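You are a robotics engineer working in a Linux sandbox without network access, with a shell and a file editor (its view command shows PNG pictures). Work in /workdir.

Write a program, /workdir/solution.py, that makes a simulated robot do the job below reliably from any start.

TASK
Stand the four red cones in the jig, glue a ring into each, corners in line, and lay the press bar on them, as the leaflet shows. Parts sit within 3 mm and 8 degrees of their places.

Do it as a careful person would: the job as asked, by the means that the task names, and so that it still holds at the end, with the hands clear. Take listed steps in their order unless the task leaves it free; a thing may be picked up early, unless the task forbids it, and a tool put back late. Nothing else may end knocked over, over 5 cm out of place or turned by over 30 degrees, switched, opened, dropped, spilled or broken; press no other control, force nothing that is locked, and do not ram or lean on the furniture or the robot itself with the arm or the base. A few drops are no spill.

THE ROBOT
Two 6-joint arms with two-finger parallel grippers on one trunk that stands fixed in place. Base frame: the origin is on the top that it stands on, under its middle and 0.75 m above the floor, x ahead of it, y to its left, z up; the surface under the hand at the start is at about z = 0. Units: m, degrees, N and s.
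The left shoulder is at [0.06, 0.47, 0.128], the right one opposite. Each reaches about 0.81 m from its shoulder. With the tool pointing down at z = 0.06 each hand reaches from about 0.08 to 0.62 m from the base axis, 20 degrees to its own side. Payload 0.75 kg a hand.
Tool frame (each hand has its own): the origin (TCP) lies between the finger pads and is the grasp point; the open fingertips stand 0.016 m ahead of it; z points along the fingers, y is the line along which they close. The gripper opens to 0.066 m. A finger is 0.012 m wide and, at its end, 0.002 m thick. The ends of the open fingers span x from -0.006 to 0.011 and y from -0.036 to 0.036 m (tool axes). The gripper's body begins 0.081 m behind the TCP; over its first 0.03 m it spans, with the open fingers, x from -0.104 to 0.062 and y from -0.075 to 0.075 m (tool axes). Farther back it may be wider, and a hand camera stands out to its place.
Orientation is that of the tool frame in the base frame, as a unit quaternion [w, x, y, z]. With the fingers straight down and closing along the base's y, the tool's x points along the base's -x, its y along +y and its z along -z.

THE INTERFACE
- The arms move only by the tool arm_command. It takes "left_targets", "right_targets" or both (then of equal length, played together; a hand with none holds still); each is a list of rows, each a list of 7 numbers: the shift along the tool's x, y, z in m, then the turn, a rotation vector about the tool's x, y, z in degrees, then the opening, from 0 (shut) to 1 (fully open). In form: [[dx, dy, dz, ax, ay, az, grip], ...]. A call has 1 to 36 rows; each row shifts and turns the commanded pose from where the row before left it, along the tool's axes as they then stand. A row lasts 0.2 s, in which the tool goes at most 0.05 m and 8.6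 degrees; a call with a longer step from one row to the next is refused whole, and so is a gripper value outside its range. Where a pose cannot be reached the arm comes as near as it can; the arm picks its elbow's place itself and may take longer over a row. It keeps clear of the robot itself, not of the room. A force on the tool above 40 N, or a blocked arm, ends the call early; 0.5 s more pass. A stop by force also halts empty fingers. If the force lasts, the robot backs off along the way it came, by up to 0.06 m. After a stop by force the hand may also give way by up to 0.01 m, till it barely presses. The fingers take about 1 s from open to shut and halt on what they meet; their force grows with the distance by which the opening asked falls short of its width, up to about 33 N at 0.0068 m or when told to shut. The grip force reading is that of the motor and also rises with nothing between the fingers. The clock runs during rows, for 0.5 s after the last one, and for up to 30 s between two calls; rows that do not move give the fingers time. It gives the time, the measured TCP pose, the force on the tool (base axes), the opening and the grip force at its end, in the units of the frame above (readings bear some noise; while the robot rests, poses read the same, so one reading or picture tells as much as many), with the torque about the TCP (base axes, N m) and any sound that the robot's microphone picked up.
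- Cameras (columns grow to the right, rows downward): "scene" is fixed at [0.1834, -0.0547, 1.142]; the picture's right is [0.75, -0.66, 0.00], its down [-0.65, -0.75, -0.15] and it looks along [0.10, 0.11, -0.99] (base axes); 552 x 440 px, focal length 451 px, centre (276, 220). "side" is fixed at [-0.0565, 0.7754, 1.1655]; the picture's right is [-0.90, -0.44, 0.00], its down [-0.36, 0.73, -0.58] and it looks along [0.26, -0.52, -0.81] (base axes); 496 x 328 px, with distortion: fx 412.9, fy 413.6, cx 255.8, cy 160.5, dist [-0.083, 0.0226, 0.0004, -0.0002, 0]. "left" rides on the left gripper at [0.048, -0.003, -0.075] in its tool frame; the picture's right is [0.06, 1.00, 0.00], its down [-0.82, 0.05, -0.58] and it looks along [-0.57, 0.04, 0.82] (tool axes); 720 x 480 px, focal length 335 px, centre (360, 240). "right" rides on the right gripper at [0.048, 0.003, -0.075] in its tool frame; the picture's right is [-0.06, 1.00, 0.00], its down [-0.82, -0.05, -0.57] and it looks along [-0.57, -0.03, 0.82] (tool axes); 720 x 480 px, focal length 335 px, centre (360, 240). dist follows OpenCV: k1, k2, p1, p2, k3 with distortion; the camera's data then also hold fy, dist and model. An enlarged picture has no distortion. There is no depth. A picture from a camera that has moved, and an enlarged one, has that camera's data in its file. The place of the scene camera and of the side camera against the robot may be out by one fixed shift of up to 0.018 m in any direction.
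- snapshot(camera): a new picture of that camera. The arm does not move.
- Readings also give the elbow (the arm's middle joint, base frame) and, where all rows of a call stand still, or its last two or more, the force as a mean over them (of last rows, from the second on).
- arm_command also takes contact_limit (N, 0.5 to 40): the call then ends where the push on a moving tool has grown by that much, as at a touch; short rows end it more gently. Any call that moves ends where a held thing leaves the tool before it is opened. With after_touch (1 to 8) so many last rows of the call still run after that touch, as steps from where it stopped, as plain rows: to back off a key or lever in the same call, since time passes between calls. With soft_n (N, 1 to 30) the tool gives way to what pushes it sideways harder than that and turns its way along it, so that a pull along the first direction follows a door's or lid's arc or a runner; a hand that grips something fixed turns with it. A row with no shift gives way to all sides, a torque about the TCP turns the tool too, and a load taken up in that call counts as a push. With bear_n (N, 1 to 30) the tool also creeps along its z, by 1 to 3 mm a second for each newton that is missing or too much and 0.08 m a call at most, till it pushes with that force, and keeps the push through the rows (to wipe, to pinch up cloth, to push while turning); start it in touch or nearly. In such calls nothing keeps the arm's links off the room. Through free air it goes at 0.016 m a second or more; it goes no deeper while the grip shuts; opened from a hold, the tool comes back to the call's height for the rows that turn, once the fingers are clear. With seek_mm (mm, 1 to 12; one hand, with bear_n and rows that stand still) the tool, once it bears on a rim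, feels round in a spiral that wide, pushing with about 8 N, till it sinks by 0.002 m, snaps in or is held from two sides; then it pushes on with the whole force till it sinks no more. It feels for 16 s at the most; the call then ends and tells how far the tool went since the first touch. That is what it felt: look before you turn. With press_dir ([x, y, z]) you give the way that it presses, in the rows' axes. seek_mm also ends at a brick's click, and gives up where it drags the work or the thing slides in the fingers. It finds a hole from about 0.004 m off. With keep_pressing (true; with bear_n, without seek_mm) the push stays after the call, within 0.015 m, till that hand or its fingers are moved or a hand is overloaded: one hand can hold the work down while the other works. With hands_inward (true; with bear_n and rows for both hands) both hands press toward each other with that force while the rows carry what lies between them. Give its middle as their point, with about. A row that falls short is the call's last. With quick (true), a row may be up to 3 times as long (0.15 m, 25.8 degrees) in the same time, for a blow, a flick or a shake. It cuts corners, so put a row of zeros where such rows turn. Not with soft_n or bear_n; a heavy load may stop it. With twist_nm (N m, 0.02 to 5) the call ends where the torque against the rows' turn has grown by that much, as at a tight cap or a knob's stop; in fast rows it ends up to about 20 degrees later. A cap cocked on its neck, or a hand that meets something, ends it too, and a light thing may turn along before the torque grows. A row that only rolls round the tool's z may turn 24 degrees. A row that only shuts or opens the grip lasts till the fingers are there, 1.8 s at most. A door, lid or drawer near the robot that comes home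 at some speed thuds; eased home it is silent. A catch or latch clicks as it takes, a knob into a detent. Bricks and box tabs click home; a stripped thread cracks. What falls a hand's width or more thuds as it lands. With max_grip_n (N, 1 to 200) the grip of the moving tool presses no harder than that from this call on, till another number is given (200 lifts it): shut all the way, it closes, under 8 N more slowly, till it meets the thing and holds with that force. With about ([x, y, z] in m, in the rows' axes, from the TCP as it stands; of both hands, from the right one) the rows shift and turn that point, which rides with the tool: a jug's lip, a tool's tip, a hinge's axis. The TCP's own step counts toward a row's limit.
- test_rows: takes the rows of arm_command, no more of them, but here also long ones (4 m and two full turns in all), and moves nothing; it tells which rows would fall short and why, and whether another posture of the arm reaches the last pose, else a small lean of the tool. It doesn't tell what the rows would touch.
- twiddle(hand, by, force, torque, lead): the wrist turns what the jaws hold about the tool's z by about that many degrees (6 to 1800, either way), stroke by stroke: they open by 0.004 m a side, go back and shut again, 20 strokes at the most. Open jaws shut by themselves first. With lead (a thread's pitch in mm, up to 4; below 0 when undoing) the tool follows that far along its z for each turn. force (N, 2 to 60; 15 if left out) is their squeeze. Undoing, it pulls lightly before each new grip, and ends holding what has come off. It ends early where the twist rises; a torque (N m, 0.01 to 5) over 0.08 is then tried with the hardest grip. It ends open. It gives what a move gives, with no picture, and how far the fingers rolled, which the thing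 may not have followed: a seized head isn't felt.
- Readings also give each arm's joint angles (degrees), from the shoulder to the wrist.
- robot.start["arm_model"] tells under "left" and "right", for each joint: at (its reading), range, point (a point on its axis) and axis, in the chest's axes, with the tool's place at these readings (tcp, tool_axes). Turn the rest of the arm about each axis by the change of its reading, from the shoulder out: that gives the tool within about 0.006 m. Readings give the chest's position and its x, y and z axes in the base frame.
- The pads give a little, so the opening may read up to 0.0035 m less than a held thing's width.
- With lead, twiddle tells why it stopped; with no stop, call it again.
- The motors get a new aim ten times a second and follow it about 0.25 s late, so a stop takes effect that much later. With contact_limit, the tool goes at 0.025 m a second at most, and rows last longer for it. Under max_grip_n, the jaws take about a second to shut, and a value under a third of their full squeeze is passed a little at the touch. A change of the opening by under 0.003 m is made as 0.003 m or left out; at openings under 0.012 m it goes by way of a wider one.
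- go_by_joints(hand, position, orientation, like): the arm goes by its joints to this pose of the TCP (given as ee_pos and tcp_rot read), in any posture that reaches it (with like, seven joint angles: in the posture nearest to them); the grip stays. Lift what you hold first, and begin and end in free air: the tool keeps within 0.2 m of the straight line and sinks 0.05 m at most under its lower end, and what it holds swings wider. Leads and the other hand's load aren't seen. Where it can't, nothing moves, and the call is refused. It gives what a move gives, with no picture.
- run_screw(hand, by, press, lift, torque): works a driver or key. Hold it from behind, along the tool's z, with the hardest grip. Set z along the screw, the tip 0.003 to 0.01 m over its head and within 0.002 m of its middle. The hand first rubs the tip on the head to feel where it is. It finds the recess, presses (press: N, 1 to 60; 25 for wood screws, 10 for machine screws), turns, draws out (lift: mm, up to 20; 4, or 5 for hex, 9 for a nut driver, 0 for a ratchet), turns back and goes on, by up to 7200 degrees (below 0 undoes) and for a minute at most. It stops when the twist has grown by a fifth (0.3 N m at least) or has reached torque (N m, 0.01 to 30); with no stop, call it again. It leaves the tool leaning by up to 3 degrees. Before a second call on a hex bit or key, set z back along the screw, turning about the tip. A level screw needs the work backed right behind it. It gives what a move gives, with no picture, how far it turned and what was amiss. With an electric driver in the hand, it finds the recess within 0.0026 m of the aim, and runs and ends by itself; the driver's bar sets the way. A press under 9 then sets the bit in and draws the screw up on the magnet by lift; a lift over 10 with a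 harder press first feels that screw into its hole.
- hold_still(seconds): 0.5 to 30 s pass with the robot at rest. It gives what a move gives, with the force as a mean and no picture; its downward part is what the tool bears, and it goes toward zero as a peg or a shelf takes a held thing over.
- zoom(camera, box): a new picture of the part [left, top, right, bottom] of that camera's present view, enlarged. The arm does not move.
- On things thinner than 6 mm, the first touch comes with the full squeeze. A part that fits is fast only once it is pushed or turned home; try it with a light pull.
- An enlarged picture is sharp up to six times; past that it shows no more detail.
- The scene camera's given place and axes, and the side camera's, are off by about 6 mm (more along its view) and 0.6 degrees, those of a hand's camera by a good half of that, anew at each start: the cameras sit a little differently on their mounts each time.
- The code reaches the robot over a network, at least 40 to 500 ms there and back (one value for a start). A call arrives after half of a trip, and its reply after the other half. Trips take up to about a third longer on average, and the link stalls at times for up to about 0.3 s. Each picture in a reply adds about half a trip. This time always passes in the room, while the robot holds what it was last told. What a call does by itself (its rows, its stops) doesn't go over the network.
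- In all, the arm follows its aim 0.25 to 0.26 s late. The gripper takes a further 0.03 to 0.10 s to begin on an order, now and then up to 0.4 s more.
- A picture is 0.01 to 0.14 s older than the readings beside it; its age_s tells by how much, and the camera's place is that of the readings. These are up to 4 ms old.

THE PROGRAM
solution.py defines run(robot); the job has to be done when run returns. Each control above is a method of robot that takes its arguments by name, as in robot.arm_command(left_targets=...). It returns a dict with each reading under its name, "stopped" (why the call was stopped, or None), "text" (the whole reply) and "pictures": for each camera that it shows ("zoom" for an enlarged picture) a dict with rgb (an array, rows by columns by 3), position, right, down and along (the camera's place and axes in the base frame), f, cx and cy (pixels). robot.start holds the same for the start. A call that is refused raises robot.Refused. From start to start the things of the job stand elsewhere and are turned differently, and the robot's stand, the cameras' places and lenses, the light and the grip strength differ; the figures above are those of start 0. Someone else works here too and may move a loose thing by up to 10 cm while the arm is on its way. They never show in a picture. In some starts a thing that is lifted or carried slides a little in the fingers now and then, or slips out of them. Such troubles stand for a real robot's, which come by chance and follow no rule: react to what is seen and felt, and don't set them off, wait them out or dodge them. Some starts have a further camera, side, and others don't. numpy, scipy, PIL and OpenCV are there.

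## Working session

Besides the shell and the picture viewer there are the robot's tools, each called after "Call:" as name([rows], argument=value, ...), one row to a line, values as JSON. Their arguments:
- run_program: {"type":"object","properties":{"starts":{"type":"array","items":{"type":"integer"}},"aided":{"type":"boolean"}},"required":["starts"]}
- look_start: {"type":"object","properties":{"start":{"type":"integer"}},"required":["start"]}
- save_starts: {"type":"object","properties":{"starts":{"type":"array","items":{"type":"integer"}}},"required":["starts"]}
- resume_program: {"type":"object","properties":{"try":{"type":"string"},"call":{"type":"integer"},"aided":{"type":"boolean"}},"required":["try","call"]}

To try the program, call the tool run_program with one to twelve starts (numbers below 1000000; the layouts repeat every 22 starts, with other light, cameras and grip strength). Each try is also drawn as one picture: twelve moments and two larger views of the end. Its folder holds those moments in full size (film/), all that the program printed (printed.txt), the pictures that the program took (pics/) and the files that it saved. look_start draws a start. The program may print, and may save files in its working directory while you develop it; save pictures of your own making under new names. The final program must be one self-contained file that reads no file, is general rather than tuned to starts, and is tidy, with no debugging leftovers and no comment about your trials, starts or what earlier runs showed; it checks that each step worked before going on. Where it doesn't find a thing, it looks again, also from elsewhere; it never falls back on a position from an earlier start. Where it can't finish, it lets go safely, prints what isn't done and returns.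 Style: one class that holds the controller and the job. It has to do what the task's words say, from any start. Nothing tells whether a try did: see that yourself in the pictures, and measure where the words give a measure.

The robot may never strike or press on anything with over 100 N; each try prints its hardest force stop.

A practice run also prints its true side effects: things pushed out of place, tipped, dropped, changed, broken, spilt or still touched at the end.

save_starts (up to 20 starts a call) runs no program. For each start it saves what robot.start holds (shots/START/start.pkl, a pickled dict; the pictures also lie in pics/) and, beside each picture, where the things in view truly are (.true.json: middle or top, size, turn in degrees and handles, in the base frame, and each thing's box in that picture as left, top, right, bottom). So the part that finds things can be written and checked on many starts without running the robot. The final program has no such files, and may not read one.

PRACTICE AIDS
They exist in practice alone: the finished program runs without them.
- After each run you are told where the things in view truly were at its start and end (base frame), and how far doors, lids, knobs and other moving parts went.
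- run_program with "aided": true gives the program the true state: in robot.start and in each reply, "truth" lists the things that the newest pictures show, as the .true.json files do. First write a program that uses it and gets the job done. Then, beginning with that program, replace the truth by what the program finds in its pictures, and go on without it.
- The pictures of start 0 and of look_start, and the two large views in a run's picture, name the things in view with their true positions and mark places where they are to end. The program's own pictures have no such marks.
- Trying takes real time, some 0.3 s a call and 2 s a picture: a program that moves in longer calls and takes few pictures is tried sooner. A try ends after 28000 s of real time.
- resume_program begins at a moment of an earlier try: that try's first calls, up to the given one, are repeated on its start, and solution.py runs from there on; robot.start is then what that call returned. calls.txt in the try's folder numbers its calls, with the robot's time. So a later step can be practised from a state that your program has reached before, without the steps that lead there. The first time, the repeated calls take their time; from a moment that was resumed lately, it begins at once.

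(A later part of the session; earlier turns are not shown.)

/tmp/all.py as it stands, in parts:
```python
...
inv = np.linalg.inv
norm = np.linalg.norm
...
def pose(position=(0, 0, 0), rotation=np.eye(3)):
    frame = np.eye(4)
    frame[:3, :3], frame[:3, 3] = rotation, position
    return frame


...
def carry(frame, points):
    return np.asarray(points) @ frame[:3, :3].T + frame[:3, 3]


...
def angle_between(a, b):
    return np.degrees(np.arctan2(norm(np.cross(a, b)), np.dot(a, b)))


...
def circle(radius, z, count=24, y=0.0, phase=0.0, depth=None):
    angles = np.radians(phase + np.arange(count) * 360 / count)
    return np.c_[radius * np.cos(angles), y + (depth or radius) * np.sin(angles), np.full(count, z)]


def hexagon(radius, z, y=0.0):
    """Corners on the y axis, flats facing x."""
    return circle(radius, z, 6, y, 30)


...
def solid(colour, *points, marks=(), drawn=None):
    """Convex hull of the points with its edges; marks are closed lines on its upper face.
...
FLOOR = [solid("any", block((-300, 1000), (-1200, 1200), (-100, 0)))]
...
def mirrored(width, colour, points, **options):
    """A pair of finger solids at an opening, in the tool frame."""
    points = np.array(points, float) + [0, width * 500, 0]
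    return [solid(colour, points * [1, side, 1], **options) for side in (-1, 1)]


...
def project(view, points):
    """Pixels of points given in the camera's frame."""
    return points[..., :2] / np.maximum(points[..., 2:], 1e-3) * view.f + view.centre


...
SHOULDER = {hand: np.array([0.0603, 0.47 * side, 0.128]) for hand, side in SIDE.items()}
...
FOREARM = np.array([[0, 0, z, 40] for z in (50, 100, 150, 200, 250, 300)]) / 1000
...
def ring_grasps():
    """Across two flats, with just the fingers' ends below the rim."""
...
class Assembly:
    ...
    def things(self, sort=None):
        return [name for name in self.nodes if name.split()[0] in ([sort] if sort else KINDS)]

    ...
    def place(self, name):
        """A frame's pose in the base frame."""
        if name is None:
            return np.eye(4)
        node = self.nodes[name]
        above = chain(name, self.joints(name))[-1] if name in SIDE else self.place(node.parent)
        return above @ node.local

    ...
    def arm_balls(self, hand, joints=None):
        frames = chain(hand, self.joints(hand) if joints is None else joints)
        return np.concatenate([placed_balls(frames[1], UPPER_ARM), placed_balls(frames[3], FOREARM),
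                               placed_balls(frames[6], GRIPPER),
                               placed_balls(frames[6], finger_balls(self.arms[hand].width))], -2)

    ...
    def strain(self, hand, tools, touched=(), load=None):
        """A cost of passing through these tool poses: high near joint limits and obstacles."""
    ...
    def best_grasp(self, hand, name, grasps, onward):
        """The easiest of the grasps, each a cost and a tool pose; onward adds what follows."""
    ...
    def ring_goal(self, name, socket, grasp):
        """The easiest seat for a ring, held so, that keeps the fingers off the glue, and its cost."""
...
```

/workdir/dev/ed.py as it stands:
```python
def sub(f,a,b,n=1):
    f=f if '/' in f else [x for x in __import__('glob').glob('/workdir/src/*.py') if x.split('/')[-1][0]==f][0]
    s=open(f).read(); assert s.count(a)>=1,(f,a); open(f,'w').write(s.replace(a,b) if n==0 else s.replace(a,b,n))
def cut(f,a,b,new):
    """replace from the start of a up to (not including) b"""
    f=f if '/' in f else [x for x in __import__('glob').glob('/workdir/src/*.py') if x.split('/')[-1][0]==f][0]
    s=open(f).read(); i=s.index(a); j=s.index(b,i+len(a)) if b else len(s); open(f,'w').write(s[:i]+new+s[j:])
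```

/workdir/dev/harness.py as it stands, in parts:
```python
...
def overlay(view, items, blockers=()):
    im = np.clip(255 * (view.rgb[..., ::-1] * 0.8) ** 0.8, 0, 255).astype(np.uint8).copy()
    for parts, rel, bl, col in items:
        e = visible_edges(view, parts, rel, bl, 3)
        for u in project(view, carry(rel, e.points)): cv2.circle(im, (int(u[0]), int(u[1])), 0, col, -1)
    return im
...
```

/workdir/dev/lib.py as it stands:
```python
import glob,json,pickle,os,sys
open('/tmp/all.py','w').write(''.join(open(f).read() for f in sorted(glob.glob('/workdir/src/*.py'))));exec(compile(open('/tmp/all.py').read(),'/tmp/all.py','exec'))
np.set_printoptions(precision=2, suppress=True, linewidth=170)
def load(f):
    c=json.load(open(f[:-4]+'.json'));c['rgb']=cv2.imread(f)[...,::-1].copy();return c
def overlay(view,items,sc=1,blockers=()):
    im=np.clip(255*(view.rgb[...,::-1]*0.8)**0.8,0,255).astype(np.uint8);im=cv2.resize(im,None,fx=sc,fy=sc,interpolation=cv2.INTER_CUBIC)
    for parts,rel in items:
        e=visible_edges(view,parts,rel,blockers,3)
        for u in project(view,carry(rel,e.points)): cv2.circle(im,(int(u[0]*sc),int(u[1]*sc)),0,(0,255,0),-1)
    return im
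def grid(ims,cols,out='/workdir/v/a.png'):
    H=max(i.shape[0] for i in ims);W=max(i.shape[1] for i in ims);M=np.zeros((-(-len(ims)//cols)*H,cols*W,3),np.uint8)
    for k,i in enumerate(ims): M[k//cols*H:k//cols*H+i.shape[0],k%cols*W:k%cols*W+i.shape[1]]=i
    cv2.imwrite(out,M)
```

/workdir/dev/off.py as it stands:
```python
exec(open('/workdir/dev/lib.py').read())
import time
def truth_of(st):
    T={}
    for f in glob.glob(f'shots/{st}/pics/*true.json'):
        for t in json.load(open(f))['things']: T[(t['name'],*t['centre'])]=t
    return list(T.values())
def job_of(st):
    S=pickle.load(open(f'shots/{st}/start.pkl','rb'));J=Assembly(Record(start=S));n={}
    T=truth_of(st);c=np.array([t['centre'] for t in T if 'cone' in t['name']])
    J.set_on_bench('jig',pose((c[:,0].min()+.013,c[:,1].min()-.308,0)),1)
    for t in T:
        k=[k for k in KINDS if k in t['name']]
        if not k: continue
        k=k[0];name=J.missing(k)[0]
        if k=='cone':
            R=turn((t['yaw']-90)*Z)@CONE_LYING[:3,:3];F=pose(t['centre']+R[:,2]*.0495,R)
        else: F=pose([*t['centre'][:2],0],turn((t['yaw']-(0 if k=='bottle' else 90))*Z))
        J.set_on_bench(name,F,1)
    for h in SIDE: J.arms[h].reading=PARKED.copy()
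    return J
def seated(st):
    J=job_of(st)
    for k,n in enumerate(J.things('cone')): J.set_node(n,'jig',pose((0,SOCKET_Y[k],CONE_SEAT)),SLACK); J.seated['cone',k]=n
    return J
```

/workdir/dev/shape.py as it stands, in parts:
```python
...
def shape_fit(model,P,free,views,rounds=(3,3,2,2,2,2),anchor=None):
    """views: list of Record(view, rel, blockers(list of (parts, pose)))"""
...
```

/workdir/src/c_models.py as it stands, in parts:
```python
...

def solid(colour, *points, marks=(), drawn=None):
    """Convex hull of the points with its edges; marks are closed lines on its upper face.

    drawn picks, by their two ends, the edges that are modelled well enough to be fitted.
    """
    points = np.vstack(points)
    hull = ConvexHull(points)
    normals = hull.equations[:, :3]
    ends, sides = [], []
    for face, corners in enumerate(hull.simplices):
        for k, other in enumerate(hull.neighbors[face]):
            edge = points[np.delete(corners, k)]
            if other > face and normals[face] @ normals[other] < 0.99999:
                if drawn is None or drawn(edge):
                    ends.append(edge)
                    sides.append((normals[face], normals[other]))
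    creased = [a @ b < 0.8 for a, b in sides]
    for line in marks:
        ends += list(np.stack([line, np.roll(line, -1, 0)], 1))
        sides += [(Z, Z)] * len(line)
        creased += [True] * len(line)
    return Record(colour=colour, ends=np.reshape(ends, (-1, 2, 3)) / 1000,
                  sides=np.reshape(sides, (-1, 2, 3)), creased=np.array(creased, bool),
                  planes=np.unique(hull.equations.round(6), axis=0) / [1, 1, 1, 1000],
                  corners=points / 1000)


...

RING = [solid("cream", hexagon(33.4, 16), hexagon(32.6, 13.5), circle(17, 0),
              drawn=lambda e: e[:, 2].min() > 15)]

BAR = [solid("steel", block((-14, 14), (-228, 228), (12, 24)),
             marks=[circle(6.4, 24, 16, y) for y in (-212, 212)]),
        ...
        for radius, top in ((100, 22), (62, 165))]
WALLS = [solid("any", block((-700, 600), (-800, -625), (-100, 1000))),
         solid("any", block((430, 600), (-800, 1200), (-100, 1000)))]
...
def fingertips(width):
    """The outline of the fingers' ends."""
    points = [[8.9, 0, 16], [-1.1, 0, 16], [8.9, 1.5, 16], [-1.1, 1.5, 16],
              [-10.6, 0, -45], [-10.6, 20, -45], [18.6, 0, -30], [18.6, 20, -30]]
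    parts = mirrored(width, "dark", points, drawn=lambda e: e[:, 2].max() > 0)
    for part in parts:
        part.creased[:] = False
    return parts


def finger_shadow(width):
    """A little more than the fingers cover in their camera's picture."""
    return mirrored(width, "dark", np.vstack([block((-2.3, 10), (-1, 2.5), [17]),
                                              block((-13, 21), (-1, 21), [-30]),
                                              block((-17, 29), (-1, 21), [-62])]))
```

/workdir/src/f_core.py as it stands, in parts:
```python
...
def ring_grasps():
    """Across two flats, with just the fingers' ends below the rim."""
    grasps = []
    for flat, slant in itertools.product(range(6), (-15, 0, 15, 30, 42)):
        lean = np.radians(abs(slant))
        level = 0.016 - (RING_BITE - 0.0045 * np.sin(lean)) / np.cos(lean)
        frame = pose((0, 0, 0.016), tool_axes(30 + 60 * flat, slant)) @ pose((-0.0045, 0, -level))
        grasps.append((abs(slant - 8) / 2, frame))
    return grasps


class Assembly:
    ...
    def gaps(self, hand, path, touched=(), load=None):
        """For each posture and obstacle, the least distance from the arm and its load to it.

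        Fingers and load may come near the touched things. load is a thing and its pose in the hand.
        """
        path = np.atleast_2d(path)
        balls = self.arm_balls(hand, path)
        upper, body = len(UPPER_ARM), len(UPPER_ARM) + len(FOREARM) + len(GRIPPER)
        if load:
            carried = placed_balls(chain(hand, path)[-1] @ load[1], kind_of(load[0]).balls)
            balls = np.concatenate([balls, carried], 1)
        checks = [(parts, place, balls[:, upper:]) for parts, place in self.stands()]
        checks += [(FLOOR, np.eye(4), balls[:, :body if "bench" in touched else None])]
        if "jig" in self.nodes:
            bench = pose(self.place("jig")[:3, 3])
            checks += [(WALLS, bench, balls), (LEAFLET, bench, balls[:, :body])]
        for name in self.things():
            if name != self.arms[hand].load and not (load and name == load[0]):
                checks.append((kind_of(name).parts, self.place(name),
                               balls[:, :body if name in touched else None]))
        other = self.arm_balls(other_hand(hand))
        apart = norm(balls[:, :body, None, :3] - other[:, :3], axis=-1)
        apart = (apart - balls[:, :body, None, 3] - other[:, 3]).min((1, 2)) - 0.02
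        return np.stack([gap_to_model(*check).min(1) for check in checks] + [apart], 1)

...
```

View /workdir/v/a.png

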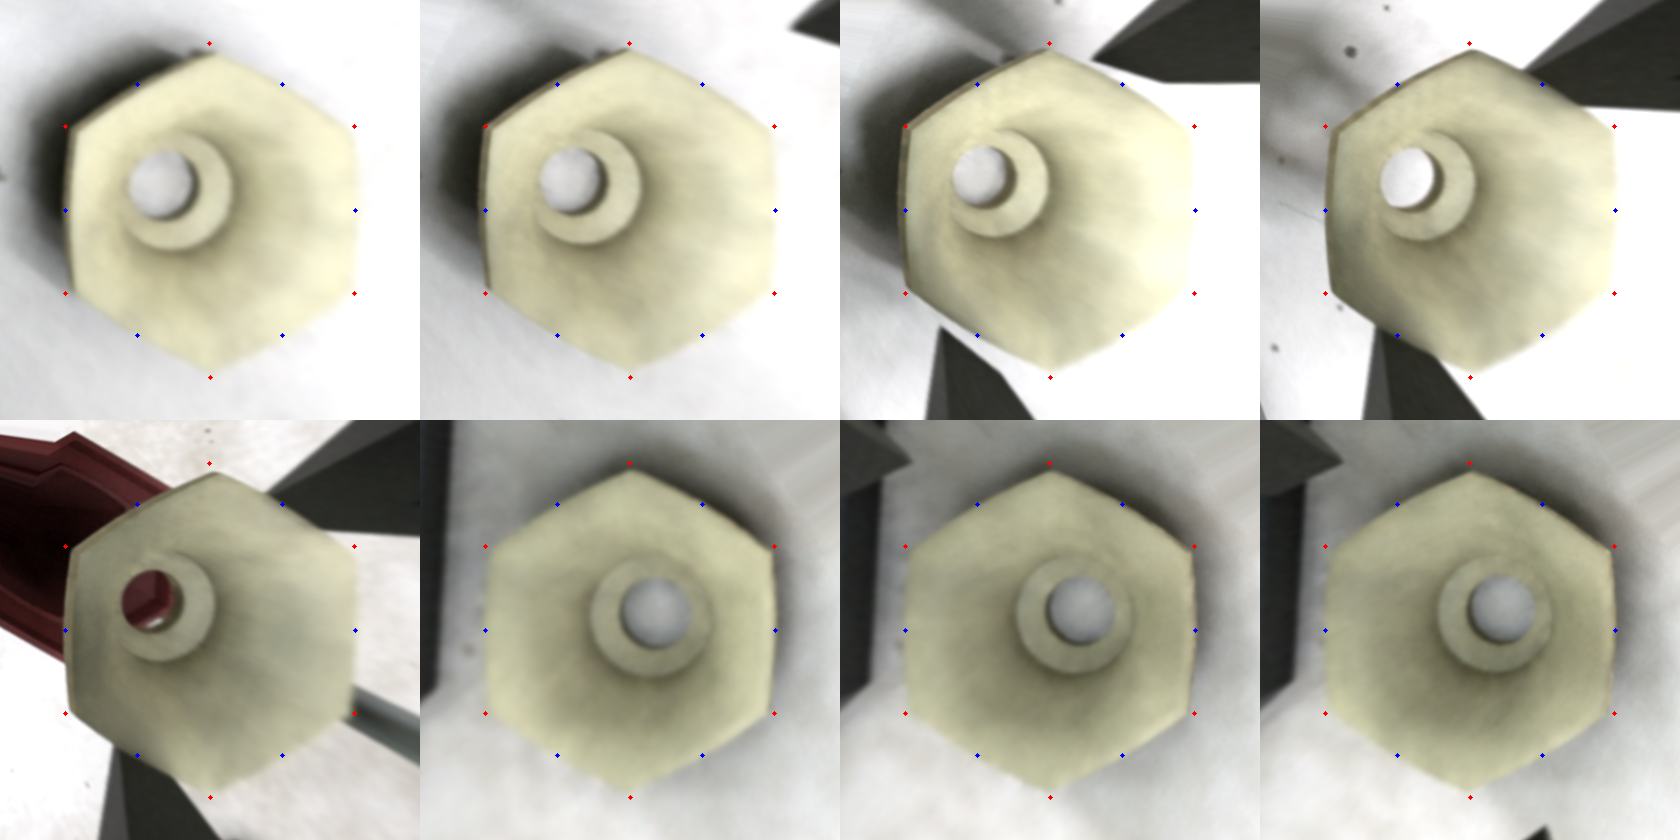

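```bash
cd /workdir && cat >> dev/fitring.py <<'EOF'
def eighteen(rc,rf,z):
    a=np.zeros((18,3));a[::3]=hexagon(rc,z);a[1::3]=circle(rf,z,6,0,50);a[2::3]=circle(rf,z,6,0,70);return a
def model(P):
    s=solid('cream',eighteen(P['rc'],P['rf'],16),eighteen(P['rc']-P['d'],P['rf']-P['d'],P['z2']),circle(15,0),drawn=lambda e:e[:,2].min()>10,marks=[circle(P['rh'],P['zh'],16)])
    s.creased[:-16]=False
    return [s]
P=shape_fit(model,dict(rc=32.3,rf=29.1,d=.1,z2=14.5,rh=13.5,zh=4),['rc','z2','rh','zh'],views,rounds=(4,3,3,2,2,2,2))
ims=[]
for w in views:
    im=overlay(w.view,[(model(P),w.rel)],3,w.blockers);c=(project(w.view,carry(w.rel,[0,0,.012]))*3).astype(int)
    ims.append(cv2.resize(im[max(0,c[1]-250):c[1]+270,c[0]-390:c[0]+390],None,fx=.64,fy=.64,interpolation=cv2.INTER_AREA))
    print(w.n,inv(w.rel)[:3,3]*1e3)
grid(ims,3)
EOF
python3 dev/fitring.py
```

```text
284 [-98.42 -52.9  129.97]
287 [-83.13 -42.38  96.76]
289 [-69.27 -34.75  69.78]
293 [-66.81 -34.24  72.94]
295 [-66.42 -34.6   72.64]
314 [ 63.71 -43.78 157.6 ]
317 [ 57.66 -37.74 119.37]
323 [ 55.55 -37.07 111.57]
{'rc': '31.77±0.04', 'z2': '14.53±0.31', 'rh': '13.30±0.06', 'zh': '5.38±0.12'}
[0.91 0.92 0.91 0.93 0.87 0.97 0.97 0.97]
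284 [-97.23 -52.15 129.3 ]
287 [-80.59 -41.43  96.7 ]
289 [-67.26 -34.15  70.03]
293 [-67.1  -34.68  69.99]
295 [-66.49 -34.27  70.55]
314 [ 62.77 -43.16 155.62]
317 [ 56.33 -38.08 118.23]
323 [ 54.59 -37.79 110.39]
```

View /workdir/v/a.png

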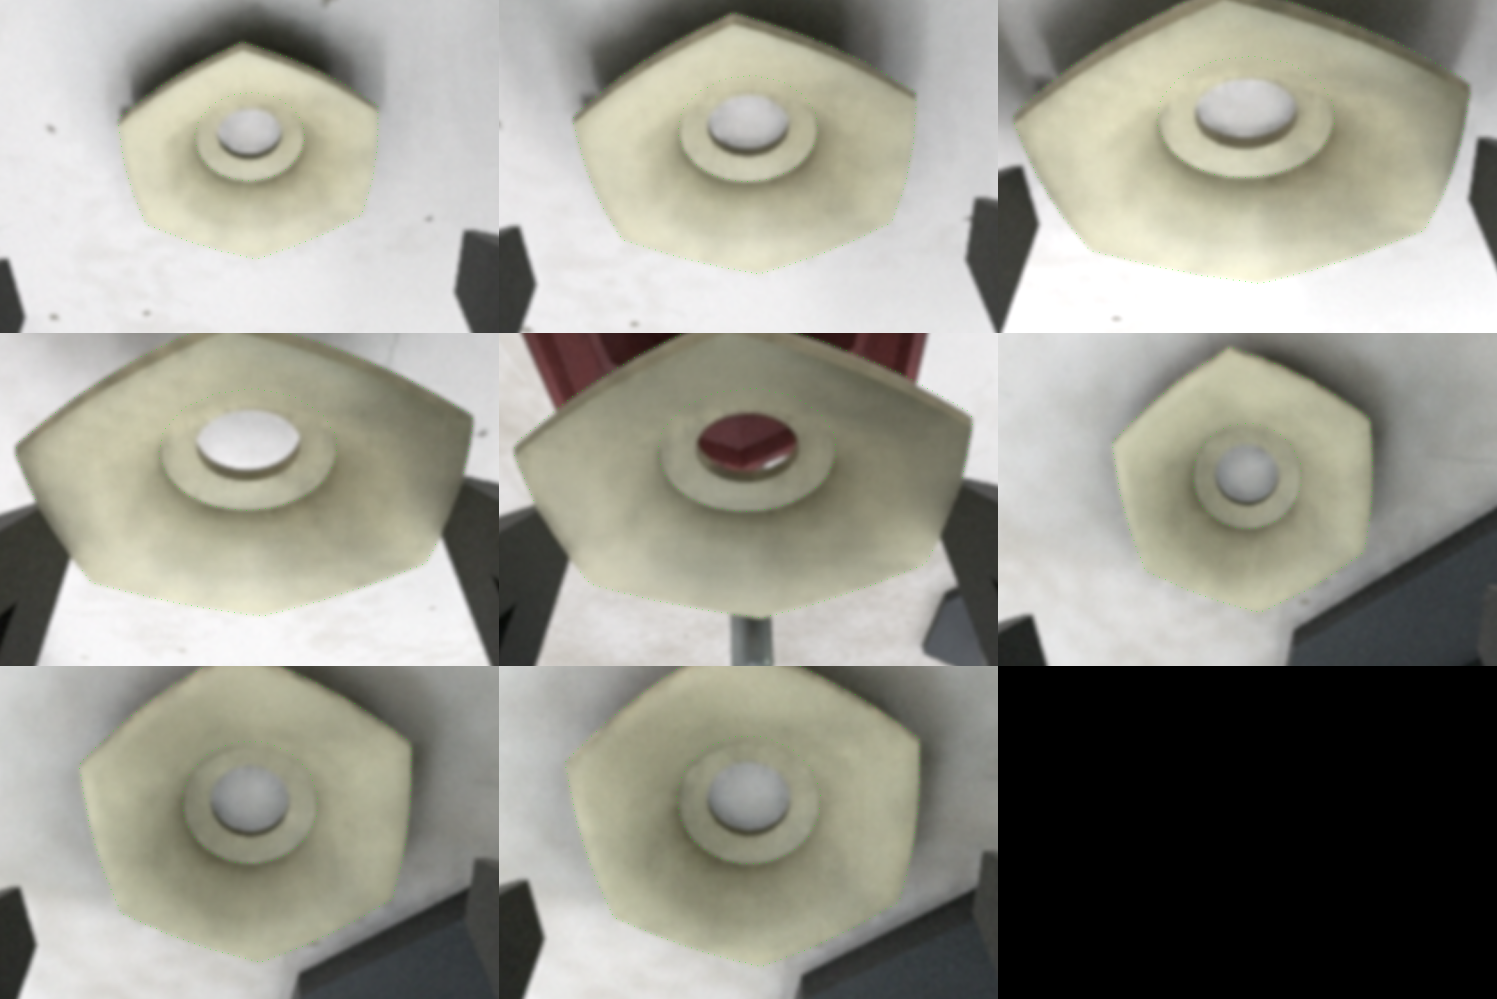

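```bash
cd /workdir && cat >> dev/fitring.py <<'EOF'
V={w.n:w for w in views}
for a,b in ((284,287),(284,289),(314,317),(314,323)):
    print(a,b,norm(V[a].view.frame[:3,3]-V[b].view.frame[:3,3])*1e3,norm(inv(V[a].rel)[:3,3]-inv(V[b].rel)[:3,3])*1e3)
for w in views: print(w.n,w.view.frame[2,3]*1e3,inv(w.rel)[2,3]*1e3, (w.view.frame@w.rel)[:3,3]*1e3, angle_between((w.view.frame@w.rel)[:3,2],Z))
EOF
python3 dev/fitring.py | tail -12
```

```text
284 287 38.74232583853309 38.1407516503245
284 289 70.3004462629732 68.81573178128887
314 317 39.439929731605034 38.28405614075965
314 323 47.39029020601565 46.27532187944628
284 128.79209273136496 129.29993800951038 [126.21  -7.93   1.2 ] 0.8807912672717991
287 96.26861478088047 96.69857685930126 [126.46  -7.39   0.78] 0.7824517736029984
289 69.1438000440597 70.03026927047166 [126.4   -6.77   0.1 ] 0.7651858473725106
293 98.89035325309196 69.98751616055921 [125.15  -6.49  29.42] 0.4936002028645752
295 212.40687917593075 70.5507765991898 [277.68 116.68 141.27] 0.4644082224314136
314 157.56871482615742 155.62327201661358 [ 145.75 -349.59    2.29] 0.42110197631601276
317 119.16893029212046 118.22928353950952 [ 145.08 -349.8     1.33] 0.3343914780157407
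323 111.31647475280606 110.39480870917575 [ 145.46 -349.91    1.21] 0.2497751606090535
```

```bash
cd /workdir && cat > /tmp/e.py <<'EOF'
exec(open('/workdir/dev/ed.py').read())
sub('c','def solid(colour, *points, marks=(), drawn=None):','def solid(colour, *points, marks=(), drawn=None, creases=True):')
sub('c','''    drawn picks, by their two ends, the edges that are modelled well enough to be fitted.
''','''    drawn picks, by their two ends, the edges that are modelled well enough to be fitted.
    Without creases, only the outline and the marks are.
''')
sub('c','creased = [a @ b < 0.8 for a, b in sides]','creased = [creases and a @ b < 0.8 for a, b in sides]')
cut('c','RING = [solid','BAR = [solid','''RING = [solid("cream", circle(15, 0), *(circle(radius, z, 6, phase=phase) for z in (14.5, 16)
                                        for radius, phase in ((29.4, 10), (32.1, 30), (29.4, 50))),
              marks=[circle(13.4, 5.3, 16)], drawn=lambda e: e[:, 2].min() > 14, creases=False)]

''')
cut('c','    parts = mirrored(width, "dark", points','\n\ndef finger_shadow','''    return mirrored(width, "dark", points, drawn=lambda e: e[:, 2].max() > 0, creases=False)
''')
sub('c','''WALLS = [''','''# An arm refuses to bring its hand, by its own readings, into this room round its base.
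NO_ENTRY = [solid("any", circle(radius, 0), circle(radius, top))
            for radius, top in ((122, 73), (65, 205))]
WALLS = [''')
sub('f','''        checks += [(FLOOR, np.eye(4), balls[:, :body if "bench" in touched else None])]
''','''        checks += [(FLOOR, np.eye(4), balls[:, :body if "bench" in touched else None]),
                   (NO_ENTRY, pose(SHOULDER[hand] * [1, 1, 0]), as_read[:, upper + len(FOREARM):])]
''')
sub('f','''        balls = self.arm_balls(hand, path)
        upper''','''        balls, as_read = (self.arm_balls(hand, path - k * self.arms[hand].offsets) for k in (0, 1))
        upper''')
sub('f','(-15, 0, 15, 30, 42)','(-28, -15, 0, 15, 30, 42)')
EOF
python3 /tmp/e.py && cat > dev/plan5.py <<'EOF'
exec(open('/workdir/dev/off.py').read())
for st in map(int,sys.argv[1:]):
    J=seated(st);J.arms['right'].width=.066;out=[];t=time.time()
    for name in J.things('ring'):
        p=J.place(name)[:2,3];s=f'{(p*1e3).round()} r{norm(p-SHOULDER["right"][:2])*1e3:.0f}:'
        for k in (3,0):
            J.dots[k]=[0,180]
            try:
                g=J.best_grasp('right',name,ring_grasps(),lambda g:J.ring_goal(name,k,g)[1]);seat,c=J.ring_goal(name,k,g);T=J.place(name)@g
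                s+=f' s{angle_between(g[:3,2],-Z):.0f} p{J.strain("right",[T],(name,"bench")):.0f} c{c:.0f}'
            except RuntimeError as e: s+=' FAIL'
        out.append(s)
    print(st,' | '.join(out),'%.1fs'%(time.time()-t),flush=True)
EOF
(python3 dev/plan5.py $(seq 0 10) > /tmp/p1 & python3 dev/plan5.py $(seq 11 21) > /tmp/p2; wait); cat /tmp/p1 /tmp/p2
```

```text
0 [ 182. -262.] r241: s42 p0 c105 s15 p0 c47 | [ 185. -372.] r159: s28 p70 c185 s15 p1 c46 | [ 506. -364.] r458: s42 p0 c104 s15 p0 c46 | [ 386. -395.] r334: s42 p2 c104 s15 p0 c47 2.8s
1 [ 316. -388.] r269: s30 p4 c77 s15 p0 c45 | [ 214. -401.] r168: s15 p0 c94 s15 p0 c45 | [ 147. -124.] r357: s15 p0 c94 s15 p0 c45 | [ 514. -376.] r463: s30 p0 c77 s15 p25 c46 2.5s
2 [ 206. -421.] r154: s28 p2 c185 s15 p8 c47 | [ 283. -504.] r225: s42 p16 c104 s15 p0 c47 | [ 140. -294.] r193: s42 p14 c105 s15 p0 c46 | [ 308. -352.] r274: s42 p0 c105 s15 p0 c46 3.2s
3 [ 262. -551.] r217: s42 p2 c105 s15 p0 c47 | [  92. -165.] r307: s42 p0 c105 s15 p0 c47 | [ 392. -394.] r340: s42 p0 c104 s15 p0 c47 | [ 230. -387.] r189: s28 p0 c185 s15 p0 c47 3.7s
4 [130.  -1.] r474: s30 p41 c191 s15 p0 c47 | [ 151. -349.] r151: s28 p24 c185 s15 p26 c47 | [ 250. -361.] r219: s42 p58 c104 s15 p0 c47 | [ 337. -492.] r278: s42 p0 c105 s15 p0 c47 3.4s
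5 [ 442. -372.] r394: s42 p0 c105 s15 p0 c47 | [ 137. -335.] r155: s28 p45 c185 s15 p18 c46 | [ 255. -361.] r223: s42 p0 c105 s15 p0 c47 | [ 350. -548.] r300: s42 p8 c105 s15 p0 c47 3.5s
6 [  82. -274.] r197: s15 p0 c94 s15 p0 c45 | [ 525. -454.] r465: s30 p0 c77 s15 p0 c46 | [ 346. -396.] r295: s15 p0 c95 s15 p0 c46 | [ 182. -186.] r309: s30 p0 c77 s15 p0 c45 4.1s
7 [ 480. -334.] r441: s30 p14 c93 s28 p1 c79 | [ 364. -354.] r325: s30 p0 c93 s15 p2 c49 | [ 163. -356.] r153: FAIL s0 p68 c68 | [  81. -122.] r349: s30 p0 c94 s15 p0 c64 3.3s
8 [  50. -282.] r188: s42 p38 c105 s15 p0 c46 | [ 186. -378.] r156: s28 p51 c185 s15 p13 c46 | [  83. -131.] r340: s42 p0 c105 s15 p8 c46 | [ 522. -343.] r479: s42 p0 c104 s15 p15 c46 2.6s
9 [  66. -149.] r321: s15 p0 c64 s15 p0 c48 | [ 466. -490.] r406: s15 p4 c64 s15 p0 c48 | [ 302. -534.] r250: s15 p0 c64 s15 p0 c48 | [ 289. -391.] r242: s15 p0 c64 s15 p0 c48 5.4s
10 [ 171. -193.] r298: s42 p0 c104 s15 p0 c46 | [ 167. -361.] r153: FAIL s15 p4 c46 | [ 265. -348.] r238: s42 p0 c105 s15 p0 c47 | [ 200. -513.] r146: s28 p63 c185 s15 p95 c46 2.3s
11 [175.   4.] r488: s42 p0 c104 s15 p0 c46 | [ 283. -444.] r224: s42 p28 c105 s15 p0 c46 | [ 434. -365.] r388: s42 p0 c104 s15 p0 c47 | [ 228. -336.] r215: s42 p46 c104 s15 p0 c46 3.7s
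12 [  82. -233.] r238: s15 p0 c64 s15 p0 c48 | [ 213. -491.] r154: s15 p0 c79 s15 p0 c48 | [ 322. -376.] r278: s15 p0 c64 s15 p0 c48 | [ 433. -465.] r373: s15 p0 c64 s15 p0 c48 4.5s
13 [ 182. -126.] r365: s30 p0 c77 s15 p0 c46 | [ 244. -487.] r184: s15 p0 c95 s15 p0 c46 | [ 161. -285.] r211: s15 p16 c95 s0 p5 c64 | [ 314. -377.] r270: s30 p4 c77 s0 p1 c64 2.9s
14 [ 134. -154.] r324: s15 p1 c79 s15 p1 c48 | [ 298. -474.] r238: s15 p0 c64 s15 p0 c48 | [ 400. -430.] r342: s15 p0 c64 s15 p0 c48 | [ 296. -349.] r265: s15 p13 c64 s15 p3 c48 4.3s
15 [ 216. -335.] r206: FAIL s15 p0 c50 | [  20. -318.] r157: FAIL s28 p0 c78 | [ 125. -120.] r356: FAIL s15 p0 c50 | [ 410. -443.] r351: FAIL s15 p0 c50 2.5s
16 [ 270. -391.] r224: s42 p54 c104 s15 p0 c62 | [  76. -324.] r147: s28 p14 c185 s15 p20 c46 | [ 426. -339.] r388: s42 p5 c105 s15 p0 c47 | [ 373. -535.] r319: s42 p29 c105 s15 p0 c47 2.9s
17 [ 321. -366.] r281: s42 p0 c105 s15 p0 c46 | [ 332. -507.] r274: s42 p0 c105 s15 p0 c46 | [ 532. -336.] r490: s42 p3 c105 s28 p8 c79 | [ 165. -218.] r273: s42 p0 c105 s15 p0 c47 3.4s
18 [ 266. -380.] r225: s15 p7 c65 s15 p7 c65 | [ 182. -615.] r189: s28 p10 c89 s28 p10 c65 | [  73. -135.] r335: s15 p16 c65 s15 p0 c51 | [  14. -328.] r149: s28 p59 c89 s28 p59 c65 2.3s
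19 [ 100. -276.] r198: s42 p18 c104 s15 p0 c47 | [113. -34.] r439: s42 p7 c104 s15 p0 c62 | [ 571. -301.] r538: s42 p48 c105 s42 p48 c104 | [ 414. -491.] r354: s42 p0 c105 s15 p0 c47 3.0s
20 [ 163. -332.] r172: s28 p1 c185 s15 p21 c46 | [110. -81.] r392: s42 p23 c104 s15 p0 c47 | [ 275. -361.] r241: s42 p0 c105 s15 p0 c46 | [ 376. -445.] r317: s42 p0 c105 s15 p0 c47 3.8s
21 [ 193. -238.] r267: s30 p7 c77 s15 p21 c45 | [ 298. -400.] r248: s15 p0 c95 s15 p0 c46 | [169.   6.] r488: s30 p0 c77 s15 p0 c46 | [ 198. -402.] r154: s28 p22 c94 s15 p38 c46 2.6s
```

```bash
cd /workdir && grep -h TEXT runs/019_start4/log.txt | cut -c1-420 | awk '!s[substr($0,1,60)]++' | head -12; grep -h -e STOP runs/*/log.txt | cut -c1-500 | head; cat dev/x4.py; grep -h -e dabs -e dots runs/018_start4/log.txt | cut -c1-200
```

```text
   TEXT ["right joints allow a turn about the tool's z of: [180.0, -170.0]"]
   TEXT ["right hand out of reach, approached as far as the arm can: row 2 (row 2: the arm would meet the robot's body; short by 0.007 m and 1.0 degrees)", "right joints allow a turn about the tool's z of: [0.0, -20.0]"]
   STOP stopped in row 11 (left hand): the force on the tool passed its limit at 48 N (the readings are from after the stop); the commanded pose is now the measured one | time_s: 150.8 / left_ee_pos: [0.3035, 0.1314, 0.1465] / left_tcp_rot: [0.296, -0.037, 0.936, 0.187] / left_wrist_force: [1.3, -2.1, -0.5] / left_moment: [-0.09, 0.04, -0.01] / left_gripper_width: 0.0656 / left_finger_force: 0.1 / left_joint angles: [71.8, 18.3, 0.0, 90.6, -39.0, 86.0, 84.4] / left_elbow: [0.107, 0.327, 0.3938] 
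def main(job):
    job.restore('/workdir/runs/017_start4/cp_012_take_bottle.pkl')
    for s in range(4):
        job.glue_cone(s, .001)
    job.park('right')
    for s in range(4): job.dots[s] = job.dots_on(s); P('dots', job.dots[s])
    job.return_bottle()
    job.park('right')
    job.checkpoint('glued')
[0 249s]  dabs c170 az-150 t45 h8
[24 292s]  dabs c86 az180 t45 h-0
[46 325s]  dabs c138 az180 t55 h-0
[72 363s]  dabs c339 az180 t55 h20
dots [120, 300]
dots [90, 270]
dots [90, 270]
dots [90, 270]
```

```bash
cd /workdir && cut -c1-175 runs/018_start4/log.txt | grep -v -e creep -e TEXT | head -75
```

```text
[0 249s] == glue_cone [0]
[0 249s]  dabs c170 az-150 t45 h8
[0 249s]  route 109 gap 16 cpu 0.6
[2 264s] r q [ 78.   1. 131. -93.  69. -68.] dq [  79.2   -6.9   -4.7 -191.3   22.    68.7] e [-0.43  0.44  0.17  0.65  0.63 -0.76] flip [-1  1  1  0  0  0] mm [ 2.6 -5.2 -3.7
[3 264s]  fit right bottle sh 0.77 n 140 odd 0 d [-0.   0.2  0.8 -0.2 -0.1 -0.2] local [  -0.5 -119.9    0.2   42.2   -0.4   23.8] truth err [-4.09 -3.16  1.31] yaw 170.0 tilt
[4 264s]  fit scene bottle sh 0.79 n 44 odd 4 d [ 0.1  0.   0.  -1.7  3.6  3.7] local [  -0.5 -119.9    0.2   42.2   -0.2   22. ] truth err [-6.91 -6.83  1.07] yaw 170.0 tilt 
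[5 268s] r q [ 81.   6. 128. -93.  69. -65.] dq [ 3.3  5.4 -4.1  0.3  0.9  3.4] e [-0.02 -0.29  0.8  -0.22 -0.2   0.28] flip [ 1  0 -1  1  1  0] mm [-0.6 -2.8 -1.9] w 20.6
[6 269s] r q [ 81.   6. 127. -93.  69. -65.] dq [ 0.   0.3 -0.7  0.2  0.2 -0.2] e [-0.04 -0.01 -0.14 -0.14 -0.28  0.01] flip [ 0  0  0  0  0 -1] mm [0.1 1.4 0.4] w 20.6
[6 269s]  AT bottle [-14.07  26.18  15.01] rot [149.8    7.4  -55.21] miss 1.7 F [-0.2, -4.7, 0.0]
[7 269s]  fit right cone 3 sh 0.97 n 33 odd 4 d [-0.3 -0.4  0.2  2.7 -0.7 -0.4] local [   0.     0.   -60.     0.  -150.2  116.5] truth err [-6.09 -4.22 -0.17] yaw 31.0 tilt 0
[7 269s]  fit right bottle sh 0.71 n 129 odd 0 d [-0.  -0.  -0.1  0.  -0.1 -0.1] local [  -0.6 -119.9    0.2   42.3   -0.2   21.9] truth err [-6.73 -5.07  2.58] yaw 174.0 tilt
[8 269s]  fit scene bottle sh 0.79 n 49 odd 2 d [ 0.   0.1  0.  -0.1  0.8  0.2] local [  -0.9 -119.8    0.2   42.3   -0.1   21.8] truth err [-6.78 -5.65  1.75] yaw 174.0 tilt 
[9 272s] r q [ 81.   7. 128. -94.  69. -63.] dq [-0.2  0.9  0.9 -0.5 -0.1  1.4] e [-0.04  0.31 -0.46 -0.02  0.14 -0.01] flip [-1  0  1 -1 -1  1] mm [0.7 1.7 0.6] w 20.6
[10 274s] r q [ 81.   7. 128. -94.  69. -63.] dq [ 0.  -0.3  0.5  0.  -0.1  0. ] e [-0.1   0.13 -0.12 -0.14  0.05 -0.08] flip [ 0 -1  0  0  0  0] mm [0.7 0.4 0.2] w 20.6
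[10 274s]  AT bottle [-13.44  25.13   6.71] rot [149.74   6.87 -54.96] miss 1.0 F [-0.1, 4.9, -1.8]
[11 274s]  fit right cone 3 sh 0.94 n 34 odd 1 d [ 0.   0.  -0.  -0.3  0.3 -0.1] local [   0.     0.   -60.     0.1 -150.3  116.5] truth err [-6.14 -4.29 -0.17] yaw 31.0 tilt 
[11 274s]  fit right bottle sh 0.69 n 125 odd 0 d [ 0.1  0.1  0.1  0.1 -0.1 -0. ] local [  -0.9 -119.7    0.3   42.3   -0.2   21.9] truth err [-6.58 -4.2   2.38] yaw 173.0 til
[12 274s]  fit scene bottle sh 0.69 n 42 odd 1 d [-0.   0.1  0.1 -0.2  0.3  0.2] local [  -1.1 -119.7    0.3   42.3   -0.1   21.8] truth err [-6.72 -4.51  2.43] yaw 173.0 tilt
[13 277s] r q [ 81.   8. 129. -95.  69. -61.] dq [ 0.1  1.3  0.6 -0.6 -0.1  2.2] e [-0.32 -0.21  0.2  -0.34 -0.41 -0.17] flip [0 1 0 0 0 0] mm [ 1.4 -0.6  0.2] w 20.6
[13 277s]  AT bottle [-12.82  23.96  -3.09] rot [149.5    7.22 -55.11] miss 1.7 F [-0.2, 1.6, 3.6]
[14 279s] r q [ 81.   6. 128. -92.  69. -65.] dq [ 0.3 -2.5 -1.2  1.7  0.2 -3.7] e [ 0.43  0.17  0.06  0.63  0.52 -0.09] flip [ 1 -1 -1  1  1 -1] mm [-2.2 -1.  -1.7] w 20.6
[15 281s] r q [ 73.  -1. 136. -99.  63. -62.] dq [-8.2 -6.7  8.8 -7.3 -5.7  3.2] e [ 0.04 -0.19 -0.39  0.29 -0.17 -0.11] flip [-1  0  1 -1 -1  1] mm [0.1 1.5 2.2] w 20.6
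[16 282s] r q [  73.   -1.  137. -100.   63.  -61.] dq [-0.   0.1  0.5 -0.3  0.2  0.2] e [-0.34 -0.17  0.3  -0.53 -0.2   0.36] flip [0 1 0 0 1 0] mm [ 1.1 -1.3  0.2] w 20.6
[16 282s]  AT bottle [ 15.62 -26.03  14.64] rot [149.9    7.15 -55.01] miss 1.9 F [-0.9, 1.9, 1.7]
[17 282s]  fit right bottle sh 0.78 n 141 odd 0 d [ 0.1 -0.2  0.3 -0.  -0.2 -0.1] local [  -1.3 -119.9    0.6   42.4   -0.3   21.8] truth err [-7.11 -5.15  2.51] yaw 174.0 til
[18 282s]  fit scene bottle sh 0.79 n 53 odd 1 d [-0.3  0.   0.1 -0.2  0.6  0.4] local [  -1.4 -119.9    0.6   42.4   -0.2   21.7] truth err [-7.3  -4.99  2.53] yaw 174.0 tilt
[19 285s] r q [  73.    1.  137. -101.   64.  -59.] dq [ 0.2  1.5  0.4 -0.9  0.3  2.4] e [ 0.21  0.12 -0.06  0.1   0.09 -0.12] flip [1 0 0 0 0 0] mm [-0.9  0.9 -0.4] w 20.6
[19 285s]  AT bottle [ 13.51 -23.99   6.21] rot [149.59   7.03 -55.11] miss 1.5 F [0.8, 0.5, 3.1]
[20 285s]  fit right bottle sh 0.73 n 135 odd 1 d [ 0.  -0.3  0.1  0.  -0.  -0.1] local [  -1.5 -120.2    0.7   42.5   -0.3   21.7] truth err [-8.15 -5.13  1.93] yaw 174.0 til
[21 285s]  fit scene bottle sh 0.79 n 53 odd 0 d [ 0.   0.  -0.  -0.1  0.1  0.2] local [  -1.5 -120.2    0.7   42.5   -0.3   21.7] truth err [-8.29 -5.28  2.91] yaw 174.0 tilt
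[22 289s] r q [  73.    3.  137. -103.   65.  -57.] dq [-0.3  1.7  0.8 -1.8  0.5  3.1] e [ 0.06  0.23 -0.49  0.27  0.34 -0.32] flip [-1  0  0  0  0  0] mm [0.7 1.2 1.3] w 20.6
[22 289s]  AT bottle [ 15.09 -23.25  -2.21] rot [149.94   6.53 -54.97] miss 2.3 F [-0.1, 1.0, 2.5]
[23 290s] r q [  73.   -1.  137. -101.   63.  -60.] dq [-0.1 -3.4 -0.5  1.7 -1.2 -4.2] e [-0.04 -0.02  0.63 -0.17  0.02  0.5 ] flip [ 0 -1 -1  1 -1 -1] mm [-0.6 -2.6 -2.7] w 2
[24 292s] r q [ 73.  -4. 136. -98.  63. -66.] dq [-0.  -3.2 -1.4  2.3 -0.8 -5.1] e [ 0.02 -0.12 -0.2   0.34  0.06 -0.46] flip [0 0 0 0 0 0] mm [ 0.1 -0.1  1.2] w 20.6
[24 292s] CHECKPOINT 024_glue_cone call 24
   offsets {'left': array([ 0.53, -0.06, -0.42, -2.3 ,  1.25, -4.18]), 'right': array([-0.31, -0.3 ,  0.43, -0.58,  2.1 , -2.75])}
[24 292s] == glue_cone [1]
[24 292s]  dabs c86 az180 t45 h-0
[24 292s]  route 44 gap 9 cpu 0.1
[25 298s] r q [ 80.  16. 107. -83.  74. -59.] dq [  6.9  20.2 -29.5  16.   11.3   5.9] e [ 0.01 -0.15  0.85 -0.73 -0.32  1.03] flip [ 0  1  1 -1  1  1] mm [-0.3 -1.  -1.7] w 2
[26 298s]  fit right bottle sh 0.79 n 151 odd 38 d [-0.6 -6.4  4.   5.3 -0.4 -1. ] local [  -6.2 -126.5    2.6   40.6   -0.6   26.8] truth err [-5.98 -3.81  2.15] yaw 177.0 ti
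[27 298s]  fit scene bottle sh 0.66 n 48 odd 0 d [-0.  -0.   0.1  0.7  0.9 -0.6] local [  -6.3 -126.5    2.7   40.6   -0.5   27.4] truth err [-5.16 -4.75  3.06] yaw 177.0 tilt
[28 303s] r q [ 81.  23. 103. -90.  76. -51.] dq [ 1.3  7.4 -3.7 -7.2  2.1  8.2] e [ 0.07  0.18 -0.08  0.3   0.12 -0.5 ] flip [ 1  0 -1  0  0  0] mm [-0.5 -0.2 -1.6] w 20.6
[28 303s]  AT bottle [-0.48 31.58 13.16] rot [165.26  -2.48 -68.72] miss 2.1 F [-1.2, -6.2, 1.8]
[29 303s]  fit right bottle sh 0.78 n 150 odd 1 d [-0.1 -0.6  5.5  1.7 -0.   0. ] local [ -12.4 -126.8    5.7   39.6   -0.4   28.8] truth err [-5.19 -5.52  0.96] yaw -178.0 ti
[30 303s]  fit scene bottle sh 0.70 n 51 odd 0 d [-0.1 -0.   0.2  0.1 -0.2 -0.1] local [ -12.6 -126.8    5.8   39.5   -0.4   28.9] truth err [-5.   -5.41  0.93] yaw -178.0 til
[31 306s] r q [ 81.  23. 107. -95.  73. -43.] dq [-0.4 -1.2  4.4 -5.1 -3.1  8.4] e [ 0.07  0.49 -0.67  0.1  -0.1  -0.12] flip [-1 -1  1  0 -1  0] mm [-0.1  3.2 -1.1] w 20.6
[32 308s] r q [ 81.  22. 108. -95.  73. -43.] dq [-0.1 -0.5  0.7 -0.1  0.1  0.2] e [ 0.03 -0.21  0.25 -0.06 -0.17  0.21] flip [0 0 0 0 1 0] mm [-0.5 -0.3  0.2] w 20.6
[32 308s]  AT bottle [-0.56 31.48  6.84] rot [165.83  -1.59 -68.86] miss 0.8 F [0.0, 7.1, -1.9]
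[33 308s]  fit right bottle sh 0.79 n 150 odd 0 d [-0.  -0.1  0.1  0.1 -0.1  0. ] local [ -12.7 -126.9    5.8   39.4   -0.4   28.9] truth err [-4.9  -4.87  1.48] yaw -170.0 ti
[34 308s]  fit scene bottle sh 0.66 n 38 odd 0 d [ 0.  -0.   0.  -0.1  0.5  0. ] local [ -12.7 -126.9    5.8   39.4   -0.4   28.8] truth err [-5.02 -5.28  1.59] yaw -170.0 til
[35 311s] r q [ 81.  23. 108. -96.  73. -41.] dq [-0.   1.5  0.1 -0.5  0.3  1.5] e [ 0.   -0.23  0.09  0.1   0.19 -0.2 ] flip [0 1 0 0 0 0] mm [ 0.  -1.2  1.6] w 20.6
[35 311s]  AT bottle [ 0.1  30.78 -1.91] rot [165.89  -2.23 -68.55] miss 2.1 F [-1.0, 0.0, 2.7]
[36 312s] r q [ 81.  22. 108. -95.  73. -44.] dq [-0.  -2.  -0.8  0.8 -0.5 -2.8] e [ 0.01  0.47  0.11 -0.1   0.17  0.05] flip [ 0 -1 -1  1 -1 -1] mm [ 0.  -0.3 -3.7] w 20.6
[37 314s] r q [ 79.  12. 122. -98.  72. -38.] dq [-1.7 -9.5 14.7 -2.9 -0.7  6.2] e [ 0.05 -0.33 -0.36 -0.06 -0.06  0.06] flip [ 0  0  1 -1  0  1] mm [-0.1  1.7  4. ] w 20.6
[38 316s] r q [ 79.  12. 123. -98.  72. -38.] dq [-0.   0.3  0.4  0.   0.1 -0. ] e [-0.16 -0.29  0.12 -0.33 -0.13  0.11] flip [0 1 0 0 1 0] mm [ 0.7 -0.3  1.8] w 20.6
[38 316s]  AT bottle [  0.9  -32.04  16.32] rot [166.04  -1.59 -68.52] miss 2.2 F [-0.4, 0.7, 1.7]
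[39 316s]  fit right bottle sh 0.76 n 145 odd 0 d [ 0.  -0.1 -0.1  0.  -0.  -0.1] local [ -12.5 -126.9    5.7   39.5   -0.4   28.9] truth err [-5.05 -4.46  1.14] yaw -170.0 ti
[41 319s] r q [ 79.  14. 123. -98.  72. -36.] dq [ 0.2  1.5  0.2 -0.1  0.5  1.4] e [-0.04  0.13 -0.   -0.03 -0.05  0.1 ] flip [1 0 0 0 0 0] mm [ 0.2  0.1 -0.9] w 20.6
[41 319s]  AT bottle [  0.22 -31.67   5.71] rot [165.75  -1.95 -68.75] miss 1.0 F [-0.3, 1.1, 2.4]
[42 319s]  fit right bottle sh 0.75 n 143 odd 0 d [-0.   0.   0.   0.  -0.  -0.1] local [ -12.5 -126.9    5.7   39.5   -0.4   28.9] truth err [-4.52 -5.02  1.34] yaw -170.0 ti
[44 322s] r q [ 79.  15. 123. -99.  73. -34.] dq [ 0.   1.3  0.4 -0.5  0.3  1.8] e [ 0.02 -0.03 -0.09 -0.04  0.    0.04] flip [0 0 0 0 0 0] mm [-0.   0.5  0.7] w 20.6
[44 322s]  AT bottle [ -0.   -31.16  -2.71] rot [165.95  -1.79 -68.66] miss 1.0 F [0.8, 0.7, 2.4]
[45 324s] r q [ 79.  13. 123. -98.  72. -38.] dq [-0.  -2.6 -0.6  1.1 -0.5 -3.5] e [ 0.06  0.28  0.08  0.29  0.12 -0.42] flip [ 0 -1 -1  1 -1 -1] mm [-0.3 -0.8 -2.7] w 20.6
[46 325s] r q [ 79.  10. 122. -96.  72. -42.] dq [ 0.  -2.7 -1.   1.2 -0.5 -3.9] e [ 0.02  0.07  0.08  0.07  0.12 -0.04] flip [0 0 0 0 0 0] mm [-0.1 -0.6 -0.8] w 20.6
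[46 325s] CHECKPOINT 046_glue_cone call 46
   offsets {'left': array([ 0.53, -0.07, -0.41, -2.3 ,  1.25, -4.18]), 'right': array([-0.33, -0.32,  0.46, -0.57,  2.1 , -2.78])}
[46 325s] == glue_cone [2]
[46 325s]  dabs c138 az180 t55 h-0
[46 325s]  route 40 gap 9 cpu 0.4
[47 331s] r q [ 81.  33.  78. -76.  76. -71.] dq [  1.8  22.9 -43.5  20.    4.  -29.4] e [ 0.28 -0.19  0.32  0.21 -0.43  0.32] flip [-1  0  1 -1  1  1] mm [-2.9  1.4 -1.1] w 2
[48 331s]  fit right bottle sh 0.81 n 154 odd 0 d [-0.  -0.2 -0.   0.1  0.  -0. ] local [ -12.5 -127.2    5.7   39.5   -0.4   29. ] truth err [-3.68 -3.59  2.36] yaw 177.0 til
[49 331s]  fit scene bottle sh 0.79 n 55 odd 1 d [-0.1  0.   0.   0.5  1.8  0.4] local [ -12.5 -127.2    5.7   39.5   -0.3   28.9] truth err [-3.89 -5.37  2.04] yaw 177.0 tilt
[50 334s] r q [ 81.  41.  67. -76.  78. -74.] dq [  0.3   8.  -11.1   0.4   1.8  -3. ] e [-0.22 -0.02 -0.11 -0.19  0.19 -0.24] flip [ 1  1 -1  1  0 -1] mm [ 2.3 -1.3  1.5] w 2
[51 336s] r q [ 82.  41.  67. -76.  78. -75.] dq [ 0.2 -0.   0.2  0.2 -0.2  0.3] e [ 0.06  0.44 -0.47 -0.01  0.29 -0.45] flip [ 0  0  1  0 -1  1] mm [-0.3  0.8 -1.5] w 20.6
```

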